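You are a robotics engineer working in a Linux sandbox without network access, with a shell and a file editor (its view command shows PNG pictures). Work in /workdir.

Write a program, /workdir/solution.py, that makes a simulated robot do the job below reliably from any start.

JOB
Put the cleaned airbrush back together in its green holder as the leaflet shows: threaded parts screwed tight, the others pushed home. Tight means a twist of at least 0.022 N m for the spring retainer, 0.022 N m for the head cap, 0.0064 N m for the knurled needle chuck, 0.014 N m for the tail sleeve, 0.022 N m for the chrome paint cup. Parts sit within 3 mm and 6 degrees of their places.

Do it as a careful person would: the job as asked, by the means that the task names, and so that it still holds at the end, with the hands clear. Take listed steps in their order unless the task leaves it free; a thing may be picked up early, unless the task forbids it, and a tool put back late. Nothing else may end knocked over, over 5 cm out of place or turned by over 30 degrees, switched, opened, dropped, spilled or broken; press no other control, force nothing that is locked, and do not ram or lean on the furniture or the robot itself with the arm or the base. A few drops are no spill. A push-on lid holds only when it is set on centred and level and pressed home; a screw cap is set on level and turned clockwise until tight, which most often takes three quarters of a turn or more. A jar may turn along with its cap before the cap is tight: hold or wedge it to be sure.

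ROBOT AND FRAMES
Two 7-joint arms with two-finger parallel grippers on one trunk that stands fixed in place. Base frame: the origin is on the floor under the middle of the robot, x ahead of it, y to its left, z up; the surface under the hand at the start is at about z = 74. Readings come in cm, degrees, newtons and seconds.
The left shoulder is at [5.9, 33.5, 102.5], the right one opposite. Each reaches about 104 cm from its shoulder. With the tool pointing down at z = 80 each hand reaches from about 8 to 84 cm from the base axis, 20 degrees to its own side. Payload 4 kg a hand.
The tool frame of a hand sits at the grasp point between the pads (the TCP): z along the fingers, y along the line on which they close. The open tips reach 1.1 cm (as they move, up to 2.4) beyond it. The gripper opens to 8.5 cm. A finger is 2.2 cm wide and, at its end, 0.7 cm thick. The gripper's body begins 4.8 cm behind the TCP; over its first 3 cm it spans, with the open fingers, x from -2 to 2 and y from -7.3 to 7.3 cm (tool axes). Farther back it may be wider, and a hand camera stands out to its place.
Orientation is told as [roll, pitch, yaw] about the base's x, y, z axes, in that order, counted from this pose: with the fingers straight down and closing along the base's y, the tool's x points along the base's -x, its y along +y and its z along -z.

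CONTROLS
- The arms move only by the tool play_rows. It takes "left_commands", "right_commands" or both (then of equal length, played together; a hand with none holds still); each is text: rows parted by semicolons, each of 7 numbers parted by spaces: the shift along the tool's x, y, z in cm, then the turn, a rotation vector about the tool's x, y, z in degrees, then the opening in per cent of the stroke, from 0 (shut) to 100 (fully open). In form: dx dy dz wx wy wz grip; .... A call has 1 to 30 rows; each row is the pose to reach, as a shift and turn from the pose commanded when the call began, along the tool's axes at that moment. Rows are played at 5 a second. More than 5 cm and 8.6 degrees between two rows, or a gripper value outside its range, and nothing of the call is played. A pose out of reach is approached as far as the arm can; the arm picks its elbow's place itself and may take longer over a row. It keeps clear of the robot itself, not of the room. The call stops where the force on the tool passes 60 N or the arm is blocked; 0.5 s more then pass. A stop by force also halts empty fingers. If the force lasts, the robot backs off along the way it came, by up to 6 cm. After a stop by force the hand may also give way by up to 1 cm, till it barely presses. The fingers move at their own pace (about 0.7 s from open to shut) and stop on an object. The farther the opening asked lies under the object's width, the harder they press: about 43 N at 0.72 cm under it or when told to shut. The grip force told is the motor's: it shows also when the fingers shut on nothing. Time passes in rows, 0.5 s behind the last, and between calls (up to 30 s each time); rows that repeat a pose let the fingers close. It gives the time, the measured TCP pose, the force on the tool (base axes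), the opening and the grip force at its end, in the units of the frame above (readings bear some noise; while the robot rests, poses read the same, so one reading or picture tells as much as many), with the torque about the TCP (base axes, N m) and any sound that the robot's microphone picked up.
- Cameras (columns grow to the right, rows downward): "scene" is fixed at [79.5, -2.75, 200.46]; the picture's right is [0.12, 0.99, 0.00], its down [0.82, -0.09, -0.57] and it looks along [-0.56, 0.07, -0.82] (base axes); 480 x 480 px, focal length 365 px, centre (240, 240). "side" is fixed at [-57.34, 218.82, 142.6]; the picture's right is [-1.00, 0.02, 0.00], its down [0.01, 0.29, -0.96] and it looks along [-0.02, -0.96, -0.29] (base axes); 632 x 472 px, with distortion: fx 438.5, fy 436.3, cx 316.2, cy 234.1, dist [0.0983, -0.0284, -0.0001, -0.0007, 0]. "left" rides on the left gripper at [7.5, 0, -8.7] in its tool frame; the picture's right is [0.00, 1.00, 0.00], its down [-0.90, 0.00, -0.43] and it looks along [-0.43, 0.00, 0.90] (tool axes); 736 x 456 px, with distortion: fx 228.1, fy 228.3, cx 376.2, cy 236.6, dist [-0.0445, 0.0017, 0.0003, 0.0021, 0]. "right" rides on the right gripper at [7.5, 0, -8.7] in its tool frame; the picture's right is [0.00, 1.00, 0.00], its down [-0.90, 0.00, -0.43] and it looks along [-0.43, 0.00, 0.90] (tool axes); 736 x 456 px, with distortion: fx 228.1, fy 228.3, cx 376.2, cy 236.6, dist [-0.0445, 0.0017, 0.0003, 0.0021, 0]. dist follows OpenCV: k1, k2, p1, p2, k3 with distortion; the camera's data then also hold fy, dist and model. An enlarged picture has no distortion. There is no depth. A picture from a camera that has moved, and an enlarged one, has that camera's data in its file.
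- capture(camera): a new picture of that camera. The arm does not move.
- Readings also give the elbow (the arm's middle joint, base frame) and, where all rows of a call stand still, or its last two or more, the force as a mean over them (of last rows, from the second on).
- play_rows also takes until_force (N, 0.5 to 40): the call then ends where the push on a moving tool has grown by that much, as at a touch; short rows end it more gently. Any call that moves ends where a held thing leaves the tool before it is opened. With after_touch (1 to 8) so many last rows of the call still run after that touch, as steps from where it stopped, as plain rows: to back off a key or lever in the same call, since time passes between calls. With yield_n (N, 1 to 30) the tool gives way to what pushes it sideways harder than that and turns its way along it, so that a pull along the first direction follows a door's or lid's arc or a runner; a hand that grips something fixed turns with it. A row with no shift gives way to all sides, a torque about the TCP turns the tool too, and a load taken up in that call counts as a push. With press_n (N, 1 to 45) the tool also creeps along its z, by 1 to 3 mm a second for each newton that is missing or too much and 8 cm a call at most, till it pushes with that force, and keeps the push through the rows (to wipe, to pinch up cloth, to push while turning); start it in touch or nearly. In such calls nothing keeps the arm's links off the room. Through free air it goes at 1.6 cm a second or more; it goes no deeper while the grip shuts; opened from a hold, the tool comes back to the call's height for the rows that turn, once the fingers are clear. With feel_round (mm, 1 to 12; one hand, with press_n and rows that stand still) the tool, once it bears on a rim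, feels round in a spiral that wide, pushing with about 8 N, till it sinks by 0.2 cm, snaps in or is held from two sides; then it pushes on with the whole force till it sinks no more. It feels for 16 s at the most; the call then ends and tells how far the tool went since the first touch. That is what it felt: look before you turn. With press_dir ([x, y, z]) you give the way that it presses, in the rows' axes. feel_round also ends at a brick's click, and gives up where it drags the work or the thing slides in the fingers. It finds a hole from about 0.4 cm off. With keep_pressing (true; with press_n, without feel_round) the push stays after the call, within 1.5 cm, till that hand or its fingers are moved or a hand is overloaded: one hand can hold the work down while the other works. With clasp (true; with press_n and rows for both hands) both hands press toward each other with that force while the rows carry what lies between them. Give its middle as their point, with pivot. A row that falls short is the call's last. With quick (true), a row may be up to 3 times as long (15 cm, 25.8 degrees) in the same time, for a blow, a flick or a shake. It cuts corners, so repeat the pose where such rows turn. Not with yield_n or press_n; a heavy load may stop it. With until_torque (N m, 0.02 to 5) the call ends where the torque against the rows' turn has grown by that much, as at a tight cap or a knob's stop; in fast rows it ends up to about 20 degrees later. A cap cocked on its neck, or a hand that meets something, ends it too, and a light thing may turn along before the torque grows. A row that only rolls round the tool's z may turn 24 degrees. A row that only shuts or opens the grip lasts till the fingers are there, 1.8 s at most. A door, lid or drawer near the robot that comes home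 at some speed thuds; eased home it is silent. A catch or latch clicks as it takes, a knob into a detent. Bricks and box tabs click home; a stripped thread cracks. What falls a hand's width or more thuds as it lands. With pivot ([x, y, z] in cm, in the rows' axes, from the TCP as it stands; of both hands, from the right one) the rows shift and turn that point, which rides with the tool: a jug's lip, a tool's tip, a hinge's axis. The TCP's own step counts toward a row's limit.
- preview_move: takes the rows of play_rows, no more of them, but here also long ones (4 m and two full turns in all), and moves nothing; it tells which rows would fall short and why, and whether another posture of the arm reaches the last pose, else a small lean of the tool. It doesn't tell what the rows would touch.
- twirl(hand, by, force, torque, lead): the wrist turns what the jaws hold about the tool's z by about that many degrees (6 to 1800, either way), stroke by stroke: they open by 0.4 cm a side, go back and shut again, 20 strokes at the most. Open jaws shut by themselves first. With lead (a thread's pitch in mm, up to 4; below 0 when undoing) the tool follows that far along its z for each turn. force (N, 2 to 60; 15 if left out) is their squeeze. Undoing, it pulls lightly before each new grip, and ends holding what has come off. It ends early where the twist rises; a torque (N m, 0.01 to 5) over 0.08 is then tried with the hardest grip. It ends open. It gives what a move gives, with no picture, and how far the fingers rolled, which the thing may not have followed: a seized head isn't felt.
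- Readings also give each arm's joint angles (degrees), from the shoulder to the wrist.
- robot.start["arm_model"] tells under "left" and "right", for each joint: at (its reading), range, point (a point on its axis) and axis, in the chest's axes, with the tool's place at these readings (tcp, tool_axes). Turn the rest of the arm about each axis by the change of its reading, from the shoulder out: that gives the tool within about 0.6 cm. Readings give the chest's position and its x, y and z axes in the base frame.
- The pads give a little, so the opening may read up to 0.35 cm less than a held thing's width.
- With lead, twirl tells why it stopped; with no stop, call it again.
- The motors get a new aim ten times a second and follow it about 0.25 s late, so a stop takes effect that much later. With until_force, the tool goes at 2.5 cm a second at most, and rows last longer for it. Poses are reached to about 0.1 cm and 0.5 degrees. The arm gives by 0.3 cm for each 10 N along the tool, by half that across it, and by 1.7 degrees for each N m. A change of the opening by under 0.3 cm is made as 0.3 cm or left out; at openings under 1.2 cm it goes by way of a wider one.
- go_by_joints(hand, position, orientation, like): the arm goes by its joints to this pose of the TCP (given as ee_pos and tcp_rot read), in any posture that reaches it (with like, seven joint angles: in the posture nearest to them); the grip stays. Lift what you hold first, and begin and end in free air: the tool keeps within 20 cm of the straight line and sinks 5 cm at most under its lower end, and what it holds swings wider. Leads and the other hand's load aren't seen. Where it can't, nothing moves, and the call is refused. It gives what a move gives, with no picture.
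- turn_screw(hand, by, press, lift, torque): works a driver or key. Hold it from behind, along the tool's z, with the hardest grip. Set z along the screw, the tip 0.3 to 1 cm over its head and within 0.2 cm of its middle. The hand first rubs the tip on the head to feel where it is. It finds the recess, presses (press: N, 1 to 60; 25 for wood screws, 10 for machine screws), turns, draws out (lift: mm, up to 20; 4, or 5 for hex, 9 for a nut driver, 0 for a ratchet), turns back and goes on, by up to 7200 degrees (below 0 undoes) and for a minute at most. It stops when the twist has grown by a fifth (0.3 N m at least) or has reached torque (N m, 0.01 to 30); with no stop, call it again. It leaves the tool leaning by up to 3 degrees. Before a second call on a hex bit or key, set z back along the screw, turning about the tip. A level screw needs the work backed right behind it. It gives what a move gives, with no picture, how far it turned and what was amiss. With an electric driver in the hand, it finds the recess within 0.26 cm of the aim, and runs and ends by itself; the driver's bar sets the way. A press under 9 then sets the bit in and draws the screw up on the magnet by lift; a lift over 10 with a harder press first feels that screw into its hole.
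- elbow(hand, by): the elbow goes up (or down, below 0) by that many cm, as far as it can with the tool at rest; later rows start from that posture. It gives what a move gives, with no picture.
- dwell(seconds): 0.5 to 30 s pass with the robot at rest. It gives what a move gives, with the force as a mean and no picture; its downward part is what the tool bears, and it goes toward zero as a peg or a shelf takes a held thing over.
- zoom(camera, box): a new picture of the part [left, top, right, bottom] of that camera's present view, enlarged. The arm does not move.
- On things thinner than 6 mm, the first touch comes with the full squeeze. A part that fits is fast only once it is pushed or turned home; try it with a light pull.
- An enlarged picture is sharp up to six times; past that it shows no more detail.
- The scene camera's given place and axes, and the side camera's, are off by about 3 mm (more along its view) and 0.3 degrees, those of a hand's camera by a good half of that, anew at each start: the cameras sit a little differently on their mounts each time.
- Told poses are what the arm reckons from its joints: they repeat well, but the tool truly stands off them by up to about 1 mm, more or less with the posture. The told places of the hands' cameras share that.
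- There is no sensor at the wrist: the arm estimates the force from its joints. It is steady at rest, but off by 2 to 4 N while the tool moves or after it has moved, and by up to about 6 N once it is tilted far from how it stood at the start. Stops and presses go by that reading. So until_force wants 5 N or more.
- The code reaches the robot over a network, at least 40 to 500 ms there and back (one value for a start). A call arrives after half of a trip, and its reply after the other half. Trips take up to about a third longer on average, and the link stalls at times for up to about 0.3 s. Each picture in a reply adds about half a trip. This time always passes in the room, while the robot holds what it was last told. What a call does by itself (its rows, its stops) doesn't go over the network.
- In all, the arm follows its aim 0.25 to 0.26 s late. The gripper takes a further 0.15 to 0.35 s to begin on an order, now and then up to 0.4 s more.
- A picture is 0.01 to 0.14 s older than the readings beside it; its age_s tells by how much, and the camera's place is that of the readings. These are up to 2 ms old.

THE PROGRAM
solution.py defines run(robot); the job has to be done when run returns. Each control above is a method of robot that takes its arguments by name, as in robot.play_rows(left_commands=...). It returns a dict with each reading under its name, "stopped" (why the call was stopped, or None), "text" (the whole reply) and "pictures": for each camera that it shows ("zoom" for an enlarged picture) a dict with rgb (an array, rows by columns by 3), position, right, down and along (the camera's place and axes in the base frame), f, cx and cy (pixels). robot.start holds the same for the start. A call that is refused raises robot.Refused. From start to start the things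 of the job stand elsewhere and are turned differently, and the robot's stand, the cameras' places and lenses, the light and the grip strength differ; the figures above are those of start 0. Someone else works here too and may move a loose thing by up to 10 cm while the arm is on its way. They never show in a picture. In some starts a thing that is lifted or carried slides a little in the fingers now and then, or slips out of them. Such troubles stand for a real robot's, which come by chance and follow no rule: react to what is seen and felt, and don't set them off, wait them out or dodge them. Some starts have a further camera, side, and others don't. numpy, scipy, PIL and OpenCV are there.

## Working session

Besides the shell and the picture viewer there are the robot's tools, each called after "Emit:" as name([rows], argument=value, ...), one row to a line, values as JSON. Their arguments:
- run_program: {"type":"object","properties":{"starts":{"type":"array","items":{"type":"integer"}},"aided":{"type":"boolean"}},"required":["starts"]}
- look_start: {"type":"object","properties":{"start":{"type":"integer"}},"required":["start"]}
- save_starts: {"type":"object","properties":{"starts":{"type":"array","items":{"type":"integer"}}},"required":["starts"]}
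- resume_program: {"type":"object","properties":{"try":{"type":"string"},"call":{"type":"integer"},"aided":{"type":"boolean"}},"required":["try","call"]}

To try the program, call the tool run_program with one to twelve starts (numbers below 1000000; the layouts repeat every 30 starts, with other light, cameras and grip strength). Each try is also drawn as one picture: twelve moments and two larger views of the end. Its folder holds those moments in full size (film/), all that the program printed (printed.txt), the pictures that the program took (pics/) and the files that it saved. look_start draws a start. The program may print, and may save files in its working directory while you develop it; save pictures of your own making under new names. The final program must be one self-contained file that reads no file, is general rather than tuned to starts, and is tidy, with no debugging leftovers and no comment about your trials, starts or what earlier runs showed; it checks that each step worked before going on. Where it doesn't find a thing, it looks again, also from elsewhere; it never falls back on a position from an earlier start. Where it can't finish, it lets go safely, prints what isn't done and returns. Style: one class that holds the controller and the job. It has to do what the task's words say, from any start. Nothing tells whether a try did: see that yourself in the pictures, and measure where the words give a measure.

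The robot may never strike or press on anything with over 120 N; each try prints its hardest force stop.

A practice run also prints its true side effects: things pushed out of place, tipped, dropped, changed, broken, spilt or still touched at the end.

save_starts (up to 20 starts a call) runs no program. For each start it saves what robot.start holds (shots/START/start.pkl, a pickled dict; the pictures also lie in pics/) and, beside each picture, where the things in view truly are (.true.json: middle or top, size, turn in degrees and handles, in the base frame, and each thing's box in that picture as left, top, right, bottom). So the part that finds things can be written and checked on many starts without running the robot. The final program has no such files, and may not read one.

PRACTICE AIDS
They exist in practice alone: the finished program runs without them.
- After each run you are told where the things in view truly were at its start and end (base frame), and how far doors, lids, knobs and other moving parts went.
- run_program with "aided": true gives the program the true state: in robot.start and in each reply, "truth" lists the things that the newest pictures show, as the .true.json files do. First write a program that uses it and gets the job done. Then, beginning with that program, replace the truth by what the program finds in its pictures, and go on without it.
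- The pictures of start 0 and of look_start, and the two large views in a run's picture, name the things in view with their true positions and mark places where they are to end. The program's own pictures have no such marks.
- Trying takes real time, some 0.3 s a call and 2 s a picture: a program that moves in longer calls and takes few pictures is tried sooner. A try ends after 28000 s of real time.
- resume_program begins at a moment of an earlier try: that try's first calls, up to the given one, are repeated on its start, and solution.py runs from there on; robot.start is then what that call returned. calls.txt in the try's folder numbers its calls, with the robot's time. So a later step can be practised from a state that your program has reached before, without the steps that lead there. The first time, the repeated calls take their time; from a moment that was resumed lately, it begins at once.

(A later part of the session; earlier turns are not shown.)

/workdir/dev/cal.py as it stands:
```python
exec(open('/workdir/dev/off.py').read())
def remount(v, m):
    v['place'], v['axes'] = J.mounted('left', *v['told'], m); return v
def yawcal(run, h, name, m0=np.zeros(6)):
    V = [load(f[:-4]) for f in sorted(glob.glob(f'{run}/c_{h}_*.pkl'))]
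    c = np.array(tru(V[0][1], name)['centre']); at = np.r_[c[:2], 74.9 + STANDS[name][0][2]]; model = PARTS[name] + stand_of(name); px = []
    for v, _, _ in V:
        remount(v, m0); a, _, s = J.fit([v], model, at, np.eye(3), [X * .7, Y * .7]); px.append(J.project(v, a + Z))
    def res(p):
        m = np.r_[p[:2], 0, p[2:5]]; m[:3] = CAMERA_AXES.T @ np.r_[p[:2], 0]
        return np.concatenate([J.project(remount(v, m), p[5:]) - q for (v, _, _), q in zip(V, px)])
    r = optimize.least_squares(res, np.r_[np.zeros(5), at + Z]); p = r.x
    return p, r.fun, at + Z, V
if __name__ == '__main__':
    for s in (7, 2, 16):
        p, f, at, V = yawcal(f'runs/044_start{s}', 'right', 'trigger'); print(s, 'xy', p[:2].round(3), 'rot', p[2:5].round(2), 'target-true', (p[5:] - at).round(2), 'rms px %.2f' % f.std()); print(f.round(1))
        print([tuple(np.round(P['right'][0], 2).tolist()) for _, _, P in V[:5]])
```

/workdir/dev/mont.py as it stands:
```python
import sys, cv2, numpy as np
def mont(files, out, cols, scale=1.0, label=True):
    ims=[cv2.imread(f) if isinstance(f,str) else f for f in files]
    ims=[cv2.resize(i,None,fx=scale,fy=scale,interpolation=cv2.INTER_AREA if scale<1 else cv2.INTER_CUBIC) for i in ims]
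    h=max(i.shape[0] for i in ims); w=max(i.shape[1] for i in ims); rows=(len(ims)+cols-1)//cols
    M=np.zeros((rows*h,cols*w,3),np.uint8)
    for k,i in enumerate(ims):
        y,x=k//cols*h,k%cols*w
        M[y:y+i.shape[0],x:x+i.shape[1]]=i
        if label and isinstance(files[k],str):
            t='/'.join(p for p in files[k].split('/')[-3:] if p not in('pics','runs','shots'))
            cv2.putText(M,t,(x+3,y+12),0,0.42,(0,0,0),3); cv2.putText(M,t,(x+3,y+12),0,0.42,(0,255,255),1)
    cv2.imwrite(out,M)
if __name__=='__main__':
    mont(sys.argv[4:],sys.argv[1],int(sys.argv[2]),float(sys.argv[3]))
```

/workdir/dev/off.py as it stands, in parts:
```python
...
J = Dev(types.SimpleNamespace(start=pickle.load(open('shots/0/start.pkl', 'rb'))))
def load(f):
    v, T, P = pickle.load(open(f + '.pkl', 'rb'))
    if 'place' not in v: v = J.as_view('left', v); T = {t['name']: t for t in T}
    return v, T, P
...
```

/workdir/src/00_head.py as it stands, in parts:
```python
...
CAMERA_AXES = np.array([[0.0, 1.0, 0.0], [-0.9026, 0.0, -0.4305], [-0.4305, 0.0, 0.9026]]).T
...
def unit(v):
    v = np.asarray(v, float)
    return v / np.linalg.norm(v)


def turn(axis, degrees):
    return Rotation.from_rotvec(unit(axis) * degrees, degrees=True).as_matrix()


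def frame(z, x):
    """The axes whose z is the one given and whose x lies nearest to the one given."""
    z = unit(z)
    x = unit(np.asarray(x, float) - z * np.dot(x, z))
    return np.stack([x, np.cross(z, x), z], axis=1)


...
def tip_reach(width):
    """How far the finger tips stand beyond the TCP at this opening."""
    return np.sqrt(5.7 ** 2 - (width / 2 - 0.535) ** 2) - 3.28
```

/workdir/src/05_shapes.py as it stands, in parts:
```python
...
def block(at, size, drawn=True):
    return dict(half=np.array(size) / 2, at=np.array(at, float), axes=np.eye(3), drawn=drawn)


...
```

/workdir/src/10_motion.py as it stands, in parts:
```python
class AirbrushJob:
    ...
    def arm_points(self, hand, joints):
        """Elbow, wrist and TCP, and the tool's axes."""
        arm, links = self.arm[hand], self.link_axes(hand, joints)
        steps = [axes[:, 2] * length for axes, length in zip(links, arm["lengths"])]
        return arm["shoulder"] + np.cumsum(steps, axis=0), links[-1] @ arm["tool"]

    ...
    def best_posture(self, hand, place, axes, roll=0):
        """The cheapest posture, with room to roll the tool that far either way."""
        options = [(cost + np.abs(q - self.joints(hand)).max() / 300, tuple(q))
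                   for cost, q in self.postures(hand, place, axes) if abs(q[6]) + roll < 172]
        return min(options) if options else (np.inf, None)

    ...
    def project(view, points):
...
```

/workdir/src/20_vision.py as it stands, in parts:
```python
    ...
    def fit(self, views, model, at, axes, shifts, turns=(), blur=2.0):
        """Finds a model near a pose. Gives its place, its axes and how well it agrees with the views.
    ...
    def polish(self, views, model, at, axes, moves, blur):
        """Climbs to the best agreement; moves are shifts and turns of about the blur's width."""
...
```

View /workdir/v/m1.png

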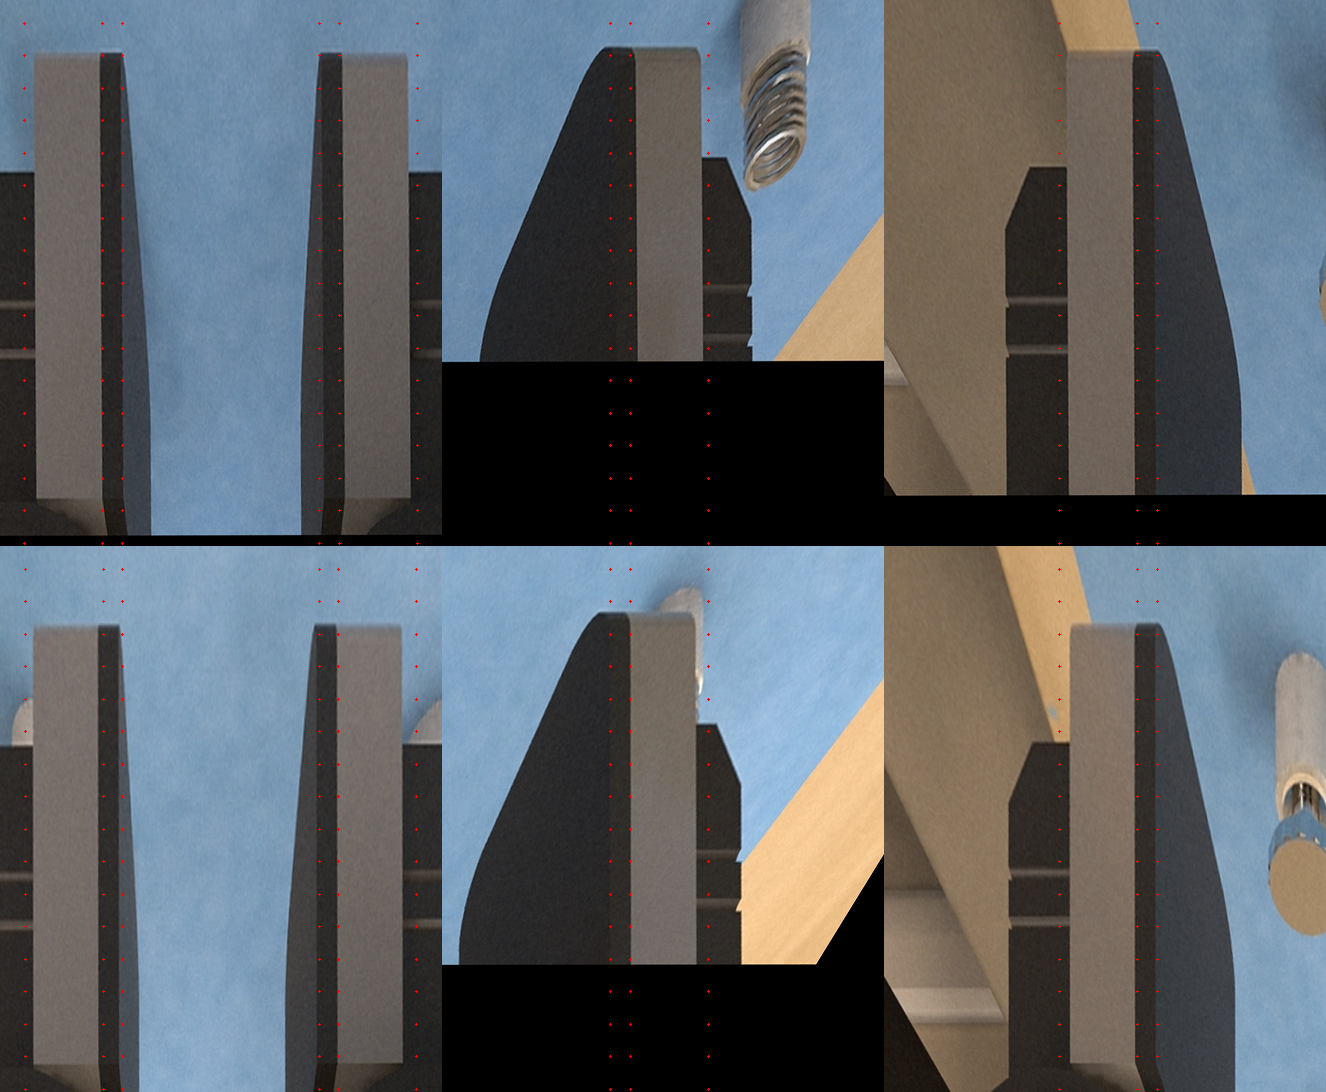

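```bash
cd /workdir; cat >> src/07_things.py <<'EOF'
def pad_faces(width):
    """The sides of the finger pads that face the hand's camera, in the tool's axes."""
    return [block((1.1, side * (width / 2 + 0.415), tip_reach(width) - 2.045), (0.002, 0.51, 3.41)) for side in (-1, 1)]


def fingers(width):
    """The fingers, as far as they hide other things, in the tool's axes."""
    tip = tip_reach(width)
    return [block((0, side * (width / 2 + y), tip - z), size, drawn=False) for side in (-1, 1)
            for y, z, size in ((0.34, 2.45, (2.3, 0.8, 4.9)), (1.0, 4.0, (2.0, 1.0, 6.0)), (2.0, 6.0, (3.2, 2.5, 4.0)))]


EOF
cat > /tmp/t.py <<'EOF'
exec(open('/workdir/dev/cal.py').read().split('if __name__')[0])
M=pickle.load(open('/tmp/M.pkl','rb'))
for s in (7,2,16):
  for w,sds in ((1.5,(0,)),(5,(-1,1))):
   for pitch in (0,1):
    vs=[]
    for sd in sds:
        f=f'runs/044_start{s}/f_right_{w}_{sd}'; v,T,P=load(f); W=pickle.load(open(f+'.w','rb')); p0,a0=P['right']; vs.append(v)
    m=pad_faces(W); at,ax,sc=J.fit(vs,m,p0,a0,[a0[:,0]*.7,a0[:,1]*.6])
    sight=unit(p0-v['place'])
    moves=np.r_[np.c_[[a0[:,0]*.02,a0[:,1]*.02,sight*.1],np.zeros((3,3))],np.c_[np.zeros((3,3)),a0.T[[0,2,1]]*.3]][:5+pitch]
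    for b in (2,1.2,1.2): at,ax,sc=J.polish(vs,m,at,ax,moves*b/2,b)
    tp,ta=v['told']; cp=p0+a0@ax.T@(tp-at); ca=a0@ax.T@ta
    mt=np.r_[ta.T@(cp-tp),Rotation.from_matrix(ta.T@ca).as_rotvec(degrees=True)]
    pts=p0+np.outer([2.4,5,8,12],a0[:,2]); d=J.project(remount(v,mt),pts)-J.project(remount(v,M[s]),pts)
    d*=np.linalg.norm(pts-tp,axis=1)[:,None]/v['focal'][0]
    print(s,w,pitch,'%.2f'%sc,'tool xyz',(CAMERA_AXES@mt[:3]).round(2),mt[3:].round(2),'| yaw',(CAMERA_AXES@M[s][:3]).round(2),M[s][3:].round(2),'side',np.array2string(d[:,0],precision=3),'up',d[:,1].round(2))
EOF
python3 /tmp/t.py
```

```text
7 1.5 0 0.99 tool xyz [ 0.09  0.06 -0.05] [-0.    0.02 -0.06] | yaw [0.16 0.15 0.  ] [-0.13 -0.41 -0.01] side [-0.009 -0.026 -0.045 -0.07 ] up [-0.06 -0.05 -0.04 -0.04]
7 1.5 1 0.99 tool xyz [ 0.07  0.06 -0.06] [ 0.12  0.03 -0.08] | yaw [0.16 0.15 0.  ] [-0.13 -0.41 -0.01] side [-0.01  -0.026 -0.046 -0.071] up [-0.05 -0.04 -0.03 -0.01]
7 5 0 1.02 tool xyz [ 0.1   0.06 -0.09] [-0.    0.03 -0.07] | yaw [0.16 0.15 0.  ] [-0.13 -0.41 -0.01] side [-0.015 -0.032 -0.051 -0.077] up [-0.07 -0.06 -0.05 -0.04]
7 5 1 1.02 tool xyz [ 0.09  0.06 -0.09] [ 0.05  0.03 -0.08] | yaw [0.16 0.15 0.  ] [-0.13 -0.41 -0.01] side [-0.016 -0.032 -0.051 -0.077] up [-0.07 -0.06 -0.04 -0.03]
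2 1.5 0 0.97 tool xyz [0.03 0.12 0.22] [-0.   -0.19 -0.03] | yaw [0.03 0.19 0.  ] [ 0.18 -0.36  0.03] side [0.025 0.019 0.012 0.003] up [0.09 0.06 0.04 0.01]
2 1.5 1 1.01 tool xyz [-0.04  0.13  0.18] [ 0.43 -0.23  0.05] | yaw [0.03 0.19 0.  ] [ 0.18 -0.36  0.03] side [0.026 0.021 0.014 0.005] up [0.11 0.1  0.1  0.1 ]
2 5 0 0.86 tool xyz [ 0.05  0.12 -0.  ] [-0.   -0.19 -0.03] | yaw [0.03 0.19 0.  ] [ 0.18 -0.36  0.03] side [0.027 0.021 0.014 0.005] up [-0.03 -0.03 -0.04 -0.05]
2 5 1 0.87 tool xyz [-0.01  0.14 -0.02] [ 0.38 -0.26  0.11] | yaw [0.03 0.19 0.  ] [ 0.18 -0.36  0.03] side [0.026 0.02  0.013 0.004] up [0.   0.01 0.02 0.04]
16 1.5 0 0.93 tool xyz [-0.22 -0.13  0.05] [ 0.    0.17 -0.01] | yaw [-0.24 -0.15  0.  ] [ 0.07  0.13 -0.11] side [-0.031 -0.034 -0.038 -0.044] up [0.03 0.02 0.02 0.01]
16 1.5 1 0.98 tool xyz [-0.3  -0.12  0.01] [0.49 0.11 0.08] | yaw [-0.24 -0.15  0.  ] [ 0.07  0.13 -0.11] side [-0.028 -0.031 -0.035 -0.04 ] up [0.06 0.07 0.09 0.11]
16 5 0 0.99 tool xyz [-0.19 -0.12 -0.  ] [-0.    0.15  0.03] | yaw [-0.24 -0.15  0.  ] [ 0.07  0.13 -0.11] side [-0.031 -0.034 -0.038 -0.043] up [0.02 0.02 0.02 0.02]
16 5 1 1.00 tool xyz [-0.22 -0.12 -0.02] [0.22 0.14 0.05] | yaw [-0.24 -0.15  0.  ] [ 0.07  0.13 -0.11] side [-0.031 -0.035 -0.039 -0.045] up [0.04 0.04 0.05 0.07]
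```

```bash
cd /workdir; cat > /tmp/t.py <<'EOF'
exec(open('/workdir/dev/cal.py').read().split('if __name__')[0])
M=pickle.load(open('/tmp/M.pkl','rb')); ims=[]
for s,B,yaw,f in ((7,[42,-11.5,74.9],0,'over_right_0'),(2,[46.63,-3.67,74.9],0.2,'wide_left')):
    v,T,P=load(f'runs/044_start{s}/{f}')
    if 'right' in f: remount(v,M[s])
    k=18; vs=np.arange(-39,39,1/k); us=np.arange(-17,17,1/k); V,U=np.meshgrid(vs,us)
    G=np.array(B)+np.stack([U,V,0*U],-1)@turn(Z,yaw).T
    im=cv2.remap(v['rgb'][:,:,::-1],J.project(v,G).astype(np.float32),None,cv2.INTER_CUBIC)
    for a in range(-35,36,5):
        cv2.putText(im,str(a),((a+39)*k-6,12),0,.4,(0,255,255))
        for b in range(-15,16,5): cv2.circle(im,((a+39)*k,(b+17)*k),2,(0,0,255),-1)
    ims.append(im)
    b=im.astype(float); blue=(b[...,0]-b[...,2])/b.sum(-1).clip(1)>0.08
    r=blue[:,int(19*k):int(50*k)].mean(1)>.5; c=blue[int(8*k):int(18*k)].mean(0)>.5; print(us[r][[0,-1]],vs[c][[0,-1]])
mont(ims,'v/m1.png',1)
EOF
python3 /tmp/t.py; python3 dev/mont.py v/m2.png 5 0.42 shots/{0,1,3,4,5,6,8,9,10,11,12,13,14,15,17}/pics/*_left.png
```

```text
[-12.33   9.11] [-29.72  22.33]
[-12.78   8.67] [-29.89  22.67]
```

View /workdir/v/m1.png

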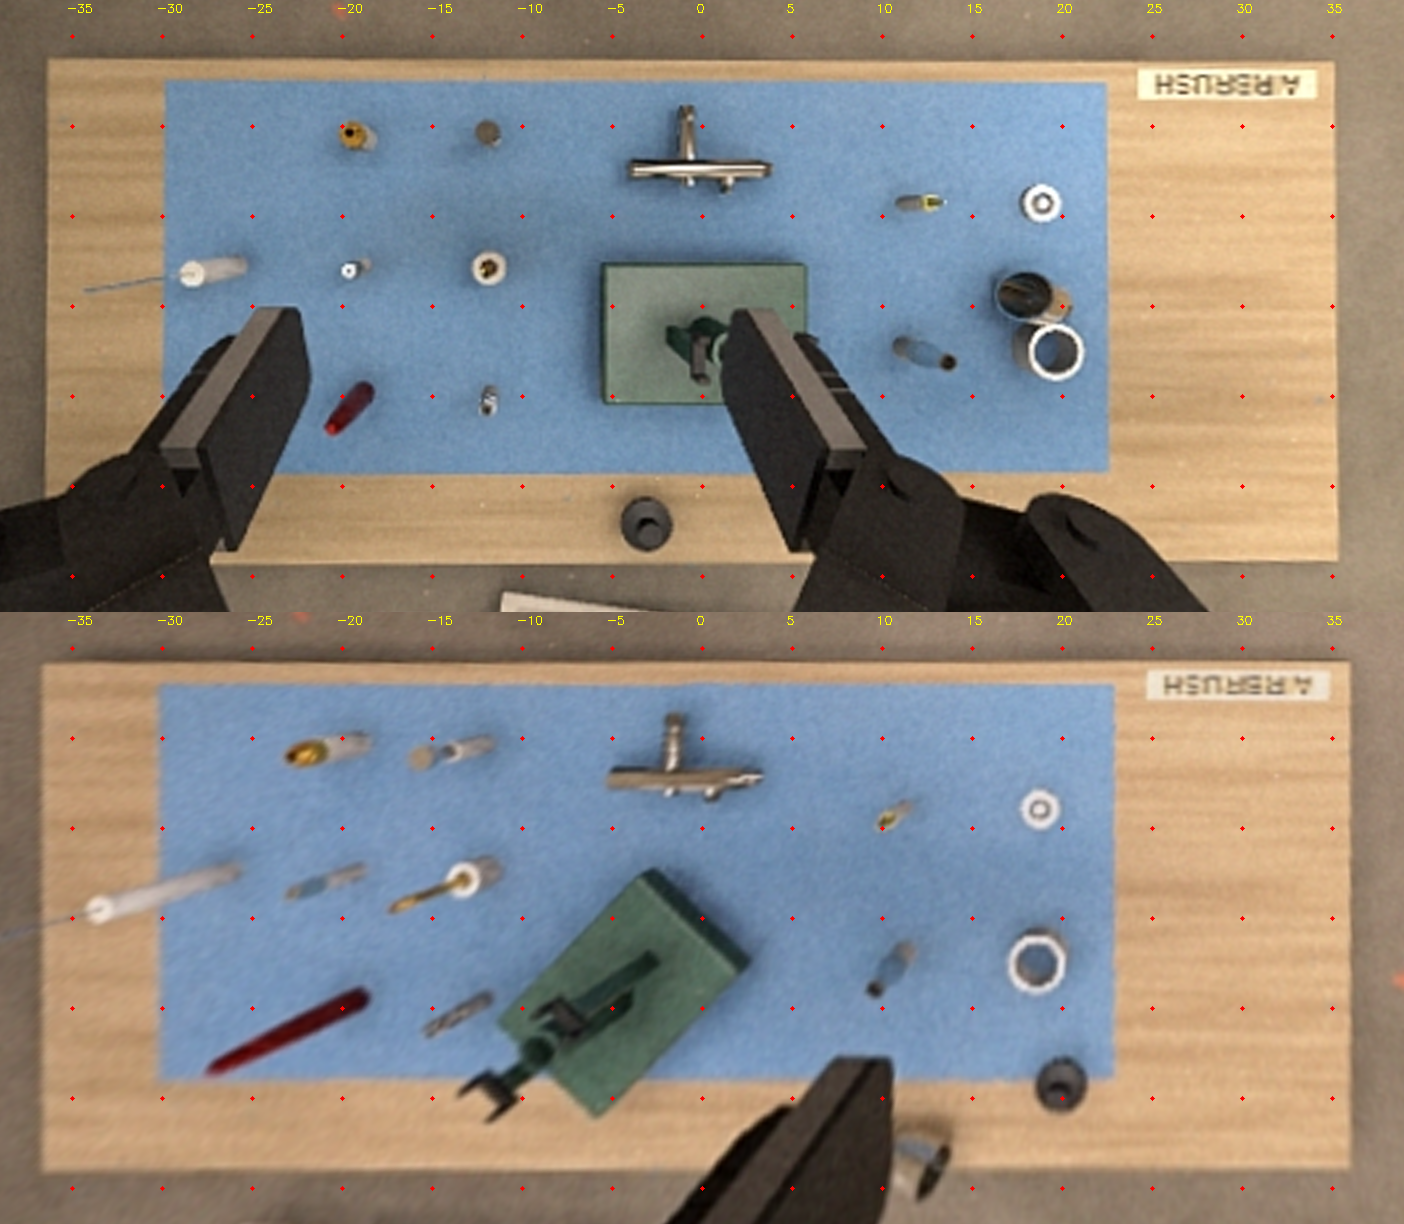

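View /workdir/v/m2.png

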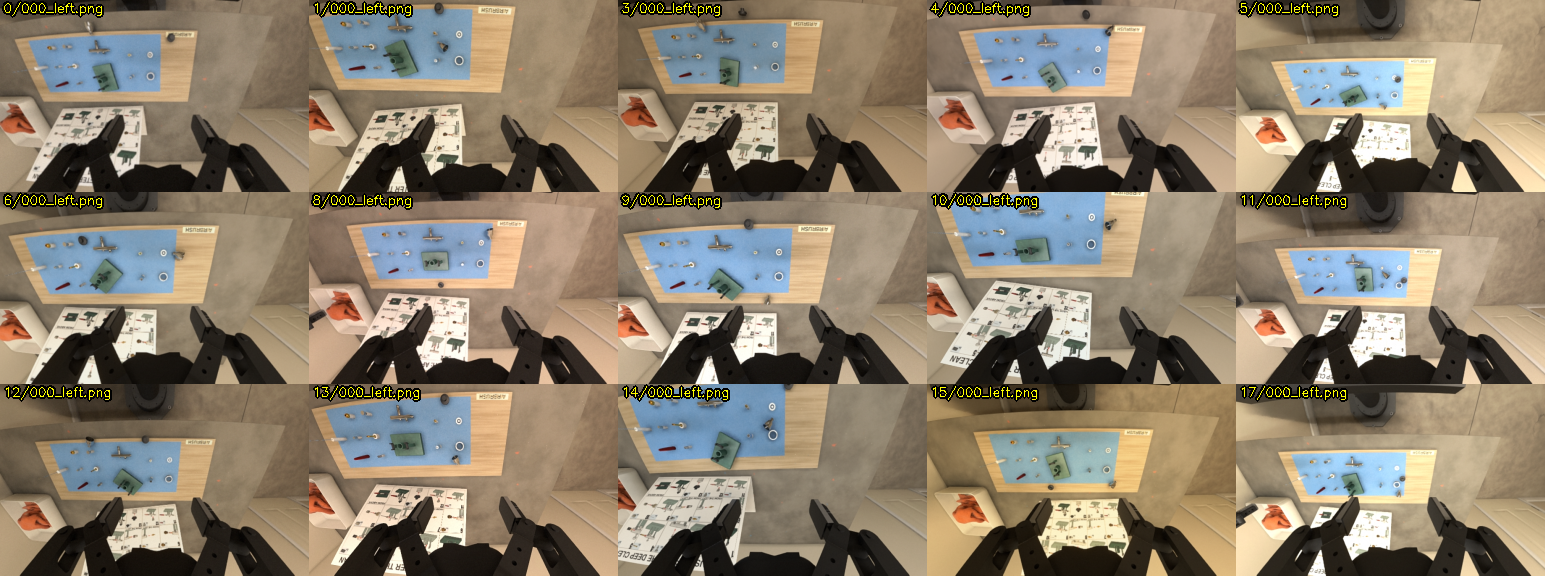

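```bash
cd /workdir; cat > /tmp/t.py <<'EOF'
exec(open('/workdir/dev/off.py').read())
J.joints=lambda h: np.zeros(7)
for v in (12.5,16):
  for B in ([40,-11.5],[40,8.5],[57,-11.5],[57,8.5]):
    S=np.array([B[0]-11.6,B[1]+v,82.05]); out=[]
    for h,d,A in (('right',[0,-15,0],frame(Y,Z)),('right',[0,-5,0],frame(Y,Z)),('left',[0,13,0],frame(-Y,Z)),('left',[0,6,0],frame(-Y,Z)),('left',[0,0,2],frame(-Z,-Y)),('right',[0,0,2],frame(-Z,Y))):
        c,q=J.best_posture(h,S+d,A,45 if abs(d[1])>1 else 0)
        out.append('--' if q is None else '%s %.1f %s e%s'%(h[0],c-np.abs(q).max()/300,np.round(q[4:]).astype(int),np.round(J.arm_points(h,q)[0][0][1]).astype(int)))
    print(v,B,' | '.join(out))
EOF
python3 /tmp/t.py; ls runs/042_start7/film | head -20; python3 - <<'EOF'
import cv2
im=cv2.imread('/workdir/runs/042_start7/film.png'); print(im.shape)
EOF
```

```text
12.5 [40, -11.5] r 1.4 [114 -76  29] e-53 | r 2.0 [ 93 -83  39] e-39 | l 1.3 [113 -76  29] e52 | l 1.8 [ 99 -83  37] e42 | l 0.5 [ 146  -46 -112] e9 | r 0.5 [ 146  -47 -115] e-9
12.5 [40, 8.5] r 1.9 [ 74 -88  38] e-26 | r 1.1 [ 58 -89  29] e-16 | l 1.7 [ 135 -102   20] e59 | l 0.3 [133 -86  16] e60 | l 2.8 [146 -33 -81] e18 | r 0.8 [ 148  -66 -137] e0
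12.5 [57, -11.5] r 0.1 [109 -86  -2] e-47 | r 0.1 [ 94 -85   2] e-37 | l 0.1 [108 -86  -2] e47 | l 0.1 [ 99 -85   1] e41 | l 0.6 [ 145  -58 -101] e6 | r 0.7 [ 145  -59 -104] e-6
12.5 [57, 8.5] r 0.1 [ 82 -81   3] e-30 | r 0.0 [ 67 -84  -3] e-18 | l 1.2 [ 127 -101  -14] e59 | l 0.2 [127 -89 -13] e59 | l 0.5 [147 -47 -76] e15 | r 0.8 [ 145  -79 -130] e1
16 [40, -11.5] r 1.7 [106 -79  34] e-48 | r 2.0 [ 87 -83  39] e-35 | l 1.0 [121 -75  23] e56 | l 1.6 [106 -79  33] e47 | l 0.7 [ 145  -44 -106] e11 | r 0.6 [ 142  -52 -115] e-6
16 [40, 8.5] r 1.6 [ 69 -86  36] e-24 | r 0.8 [ 53 -88  26] e-13 | l 2.8 [ 137 -108   20] e59 | l 0.9 [134 -96  19] e58 | l 3.2 [145 -32 -72] e19 | r 0.8 [ 144  -72 -138] e2
16 [57, -11.5] r 0.1 [104 -85   0] e-44 | r 0.1 [ 89 -86   3] e-34 | l 0.1 [116 -83  -6] e52 | l 0.1 [104 -85   0] e44 | l 0.6 [144 -56 -96] e7 | r 0.7 [ 146  -61 -109] e-4
16 [57, 8.5] r 0.1 [ 75 -86   1] e-24 | r 0.0 [ 63 -83  -5] e-16 | l 2.1 [ 127 -107  -14] e59 | l 0.5 [127 -95 -14] e59 | l 0.5 [146 -46 -70] e17 | r 1.1 [ 146  -86 -136] e2
00_1328s.png
01_1328s.png
02_1400s.png
03_1400s.png
04_1400s.png
05_1400s.png
06_1474s.png
07_1474s.png
08_1474s.png
09_1474s.png
10_1538s.png
11_1538s.png
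(1000, 1280, 3)
```

View /workdir/runs/042_start7/film.png

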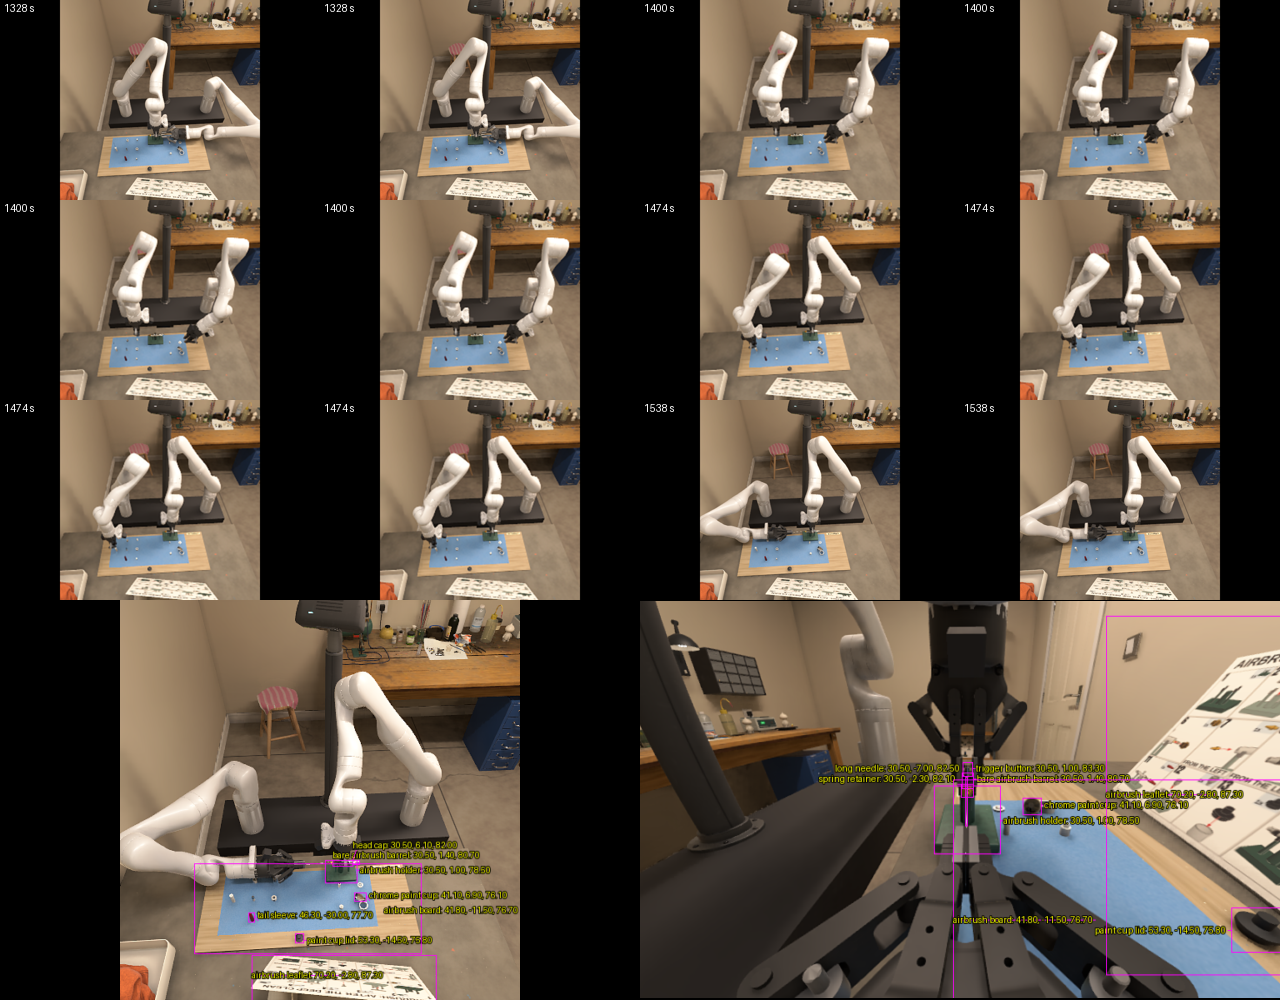

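```bash
cd /workdir; cut -c1-330 runs/040_start7/printed.txt | sed -n '4,22p;50,70p'; echo ....; cut -c1-330 runs/025_start7/printed.txt | tail -8; echo ....; cut -c1-300 runs/024_start7/printed.txt | tail -6; echo ...; cut -c1-260 runs/039_start7/printed.txt | tail -14; cut -c1-220 runs/008_start7/printed.txt | head -30
```

```text
in line #25 l [32.89, -1.02, 82.03] F [3.1 6.5 0.2] T [0.24, -0.03, -0.58] w 1.15 44
      true head cap [32.9, -2.7, 82.0] -74.0 90
0.25 #28 l [32.87, -1.23, 82.05] F [2.8 7.2 0.9] T [0.48, -0.05, -0.59] w 1.15 44
0.50 #29 l [32.86, -1.45, 82.06] F [3.2 6.6 0.3] T [0.48, -0.06, -0.67] w 1.15 43
0.75 #30 l [32.91, -1.75, 82.04] F [3.2 6.  2.3] T [0.65, -0.09, -0.65] w 1.15 44
1.00 #31 l [32.89, -1.97, 82.03] F [2.9 7.2 0.8] T [0.36, -0.05, -0.57] w 1.15 44
1.25 #32 l [32.91, -2.25, 82.03] F [3.7 8.  0.2] T [0.35, -0.01, -0.69] w 1.15 44
1.50 #33 l [32.92, -2.45, 82.02] F [4.  6.3 1.2] T [0.48, 0.02, -0.74] w 1.15 44
1.75 #34 l [32.92, -2.69, 82.04] F [2.5 8.5 0.9] T [0.42, 0.0, -0.73] w 1.15 44
2.00 #35 l [32.86, -2.91, 82.04] F [1.9 8.2 0.8] T [0.37, 0.03, -0.83] w 1.15 44
2.25 #36 l [32.89, -3.01, 82.04] F [ 0.6 13.4  1.6] T [0.33, -0.03, -0.75] w 1.15 44
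      true head cap [32.9, -4.7, 82.0] 95.0 90
   >> 39 fingers rolled: 60.0 | strokes: 1
    0 dt 6.6 roll 30 [32.82, -3.24, 82.1] 1.95 [32.8, -4.6, 82.0] 180.0
   >> 41 fingers rolled: 60.0 | strokes: 1
    1 dt 6.6 roll 30 [32.82, -3.21, 82.09] 1.92 [32.8, -4.6, 82.0] 180.0
   >> 43 fingers rolled: 60.0 | strokes: 1
    2 dt 6.6 roll 30 [32.83, -3.27, 82.05] 1.95 [32.8, -4.7, 82.0] -172.0
   >> 45 fingers rolled: 60.0 | strokes: 1
   >> 73 fingers rolled: 28.0 | strokes: 2 | stopped: the twist at the wrist rose to the torque asked for
    17 dt 14.6 roll -19 [32.83, -3.43, 82.11] 2.01 [32.8, -4.7, 82.0] 0.0
      true bare airbrush barrel [32.8, -9.4, 80.6] 147.0 90
      true head cap [32.8, -4.7, 82.0] 0.0 90
....
   >> 24 fingers rolled: 2.0 | strokes: 2 | stopped: the twist at the wrist rose to the torque asked for
    0 dt 12.3 roll -21 [33.1, -15.91, 82.4] 1.49 [33.0, -13.0, 82.5] -66.0
40 0.15
   >> 27 fingers rolled: 9.0 | strokes: 2 | stopped: the twist at the wrist rose to the torque asked for
    0 dt 13.0 roll -18 [33.1, -15.92, 82.41] 1.49 [33.0, -13.0, 82.5] -66.0
50 0.25
   >> 30 fingers rolled: 60.0 | strokes: 2
    0 dt 16.7 roll 8 [33.06, -15.9, 82.36] 1.55 [33.0, -13.0, 82.5] -108.0
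....
   >> 9 fingers rolled: 2.0 | strokes: 2 | stopped: the twist at the wrist rose to the torque asked for
    2 dt 16.8 roll -29 [33.13, -15.55, 82.44] 1.95 [33.0, -13.0, 82.5] -31.0
   >> 12 fingers rolled: 1.0 | strokes: 2 | stopped: the twist at the wrist rose to the torque asked for
    3 dt 11.6 roll -28 [33.14, -15.59, 82.43] 1.95 [33.0, -13.0, 82.5] -49.0
      true spring retainer [33.0, -13.0, 82.5] -49.0 87
      true airbrush board [42.0, -11.5, 76.7] -90.0 0
...
eased #1 l [32.97, -3.18, 82.02] F [ 0.5  6.7 -0.6] T [0.63, -0.09, -0.72] w 0.68 39
open #7 l [32.97, -2.97, 82.03] F [3.9 6.2 0.4] T [0.35, -0.15, -0.87] w 1.27 0
regripped #9 l [32.94, -2.98, 82.03] F [3.1 6.5 0.6] T [0.43, -0.12, -0.89] w 0.68 44
in #11 l [32.96, -3.06, 82.03] F [ 1.3 18.8  3.1] T [0.42, -0.13, -1.02] w 0.68 43
   >> 12 heard: snap
rolled #12 l [32.97, -3.15, 82.06] F [ 0.5 16.3  2.8] T [0.55, -0.04, -0.65] w 0.68 44
      true brass nozzle [33.0, -5.2, 82.0] 56.0 91
      true bare airbrush barrel [32.9, -9.8, 80.6] 178.0 90
      true brass nozzle [33.0, -5.2, 82.0] 56.0 91
      true bare airbrush barrel [32.9, -9.6, 80.6] 167.0 90
      true brass nozzle [32.9, -5.0, 82.0] 54.0 91
yawed t 10.5 left [36.01, -8.0, 99.98] [0.1, -0.1, -179.9] F [0.3, -0.2, 1.5] T [0.18, 0.14, -0.15] w 8.53 0.0 q [76.0, 32.0, 38.6, 77.3, -19.9, 77.4, -37.5]
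at barrel t 20.4 left [34.39, -11.47, 76.54] [0.0, -9.8, 180.0] F [0.6, 0.6, 1.8] T [0.13, 0.11, -0.05] w 8.53 0.0 q [68.4, 53.8, 28.5, 82.8, -35.5, 59.5, -27.5]
gripped t 21.8 left [34.37, -11.57, 76.51] [0.0, -9.7, 180.0] F [-0.01, 0.22, 1.22] T [0.13, 0.04, -0.13] w 7.6 43.8 q [68.5, 53.9, 28.5, 82.6, -35.5, 59.6, -27.7]
      true bare airbrush barrel [32.7, -11.8, 89.5] 0.0 90 [88.8, 90.2]
turned t 31.1 left [42.08, -10.77, 89.07] [1.1, 80.0, -179.0] F [2.5, 4.2, -1.6] T [0.1, -0.01, -0.68] w 7.6 44.2 q [87.3, 58.0, 6.9, 106.7, 92.1, 72.9, -164.8]
above t 38.4 left [41.99, -10.75, 84.54] [1.0, 79.8, -179.1] F [3.3, 4.5, -0.3] T [0.03, 0.36, -0.54] w 7.6 43.7 q [87.2, 64.2, 6.6, 104.6, 92.5, 73.1, -169.0]
      true airbrush holder [43.0, -11.5, 78.5] -90.0 0 [74.9, 82.2]
      true bare airbrush barrel [43.0, -11.1, 82.9] 180.0 90 [80.9, 85.0]
dz 2.0 t 40.7 left [42.05, -10.81, 84.06] [0.9, 79.8, -179.2] F [2.02, 4.17, -1.51] T [0.0, 0.12, -0.61] w 7.6 43.7
dz 1.5 t 42.4 left [42.0, -10.79, 83.58] [0.8, 79.7, -179.3] F [1.3, 4.17, -0.84] T [-0.05, 0.23, -0.69] w 7.6 43.7
dz 1.0 t 44.2 left [42.03, -10.78, 83.06] [0.9, 79.8, -179.2] F [3.18, 4.42, -1.45] T [-0.17, 0.13, -0.8] w 7.6 43.7
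dz 0.6 t 46.0 left [42.04, -10.78, 82.7] [0.9, 79.8, -179.2] F [2.92, 3.5, -0.18] T [-0.08, 0.28, -0.61] w 7.6 43.8
dz 0.4 t 47.3 left [42.05, -10.77, 82.49] [0.9, 79.8, -179.2] F [2.87, 4.71, -1.21] T [-0.05, 0.16, -0.85] w 7.6 43.4
dz 0.2 t 48.9 left [42.05, -10.79, 82.27] [1.0, 79.8, -179.1] F [3.01, 4.11, -1.12] T [0.02, 0.07, -0.73] w 7.6 43.6
dz 0.0 t 50.5 left [42.04, -10.79, 82.26] [1.6, 79.9, -178.4] F [1.58, 5.09, 2.68] T [0.01, -0.07, -0.78] w 7.6 43.4
dz -0.2 t 52.0 left [42.04, -10.79, 82.26] [1.9, 80.0, -178.1] F [1.13, 5.49, 4.68] T [0.01, -0.04, -0.79] w 7.6 43.6
dz -0.4 t 53.6 left [42.03, -10.79, 82.26] [2.2, 80.2, -177.9] F [0.09, 6.33, 9.32] T [0.07, -0.05, -0.81] w 7.6 44.1
dz -0.6 t 55.0 left [42.05, -10.8, 82.25] [2.2, 80.4, -177.7] F [-0.57, 6.68, 12.69] T [0.14, -0.08, -0.75] w 7.6 43.4
dz -0.8 t 56.6 left [42.1, -10.8, 82.24] [2.2, 80.5, -177.7] F [-0.48, 6.66, 14.78] T [0.15, -0.12, -0.73] w 7.6 43.5
dz -1.0 t 58.2 left [42.1, -10.8, 82.23] [2.4, 80.8, -177.5] F [-0.07, 6.7, 18.07] T [0.18, -0.15, -0.77] w 7.6 43.7
dz -1.2 t 59.8 left [42.1, -10.82, 82.2] [3.2, 81.0, -176.7] F [-0.89, 7.23, 21.25] T [0.16, -0.21, -0.77] w 7.6 43.5
      true airbrush holder [43.0, -11.5, 78.5] -90.0 0 [74.9, 82.2]
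      true bare airbrush barrel [43.1, -11.1, 80.6] 75.0 90 [78.6, 82.7]
dz -0.4 t 62.2 left [42.11, -10.84, 82.21] [2.0, 80.6, -177.9] F [2.16, 5.48, 8.18] T [-0.04, -0.16, -0.89] w 7.6 43.9
dz 0.0 t 64.1 left [42.12, -10.84, 82.22] [0.9, 80.4, -179.0] F [3.66, 4.67, 2.73] T [-0.03, -0.16, -0.92] w 7.6 44.6
dz 0.2 t 65.6 left [42.05, -10.83, 82.23] [0.1, 80.2, -179.8] F [3.43, 4.93, 0.1] T [0.0, -0.08, -0.91] w 7.6 44.2
dz 0.4 t 67.2 left [42.06, -10.78, 82.46] [-0.1, 80.1, 179.9] F [3.48, 3.91, -2.89] T [0.01, -0.09, -0.69] w 7.6 44.0
dz 0.6 t 68.6 left [42.05, -10.79, 82.65] [-0.1, 80.1, 180.0] F [3.47, 3.55, -1.84] T [0.05, 0.16, -0.71] w 7.6 43.7
dz 0.8 t 70.2 left [42.07, -10.8, 82.86] [-0.1, 80.1, 180.0] F [3.02, 3.53, -1.86] T [0.12, -0.01, -0.64] w 7.6 43.8
dz 1.0 t 71.8 left [42.05, -10.77, 83.07] [-0.1, 80.1, 180.0] F [3.53, 4.25, -1.71] T [0.12, -0.04, -0.78] w 7.6 43.8
```

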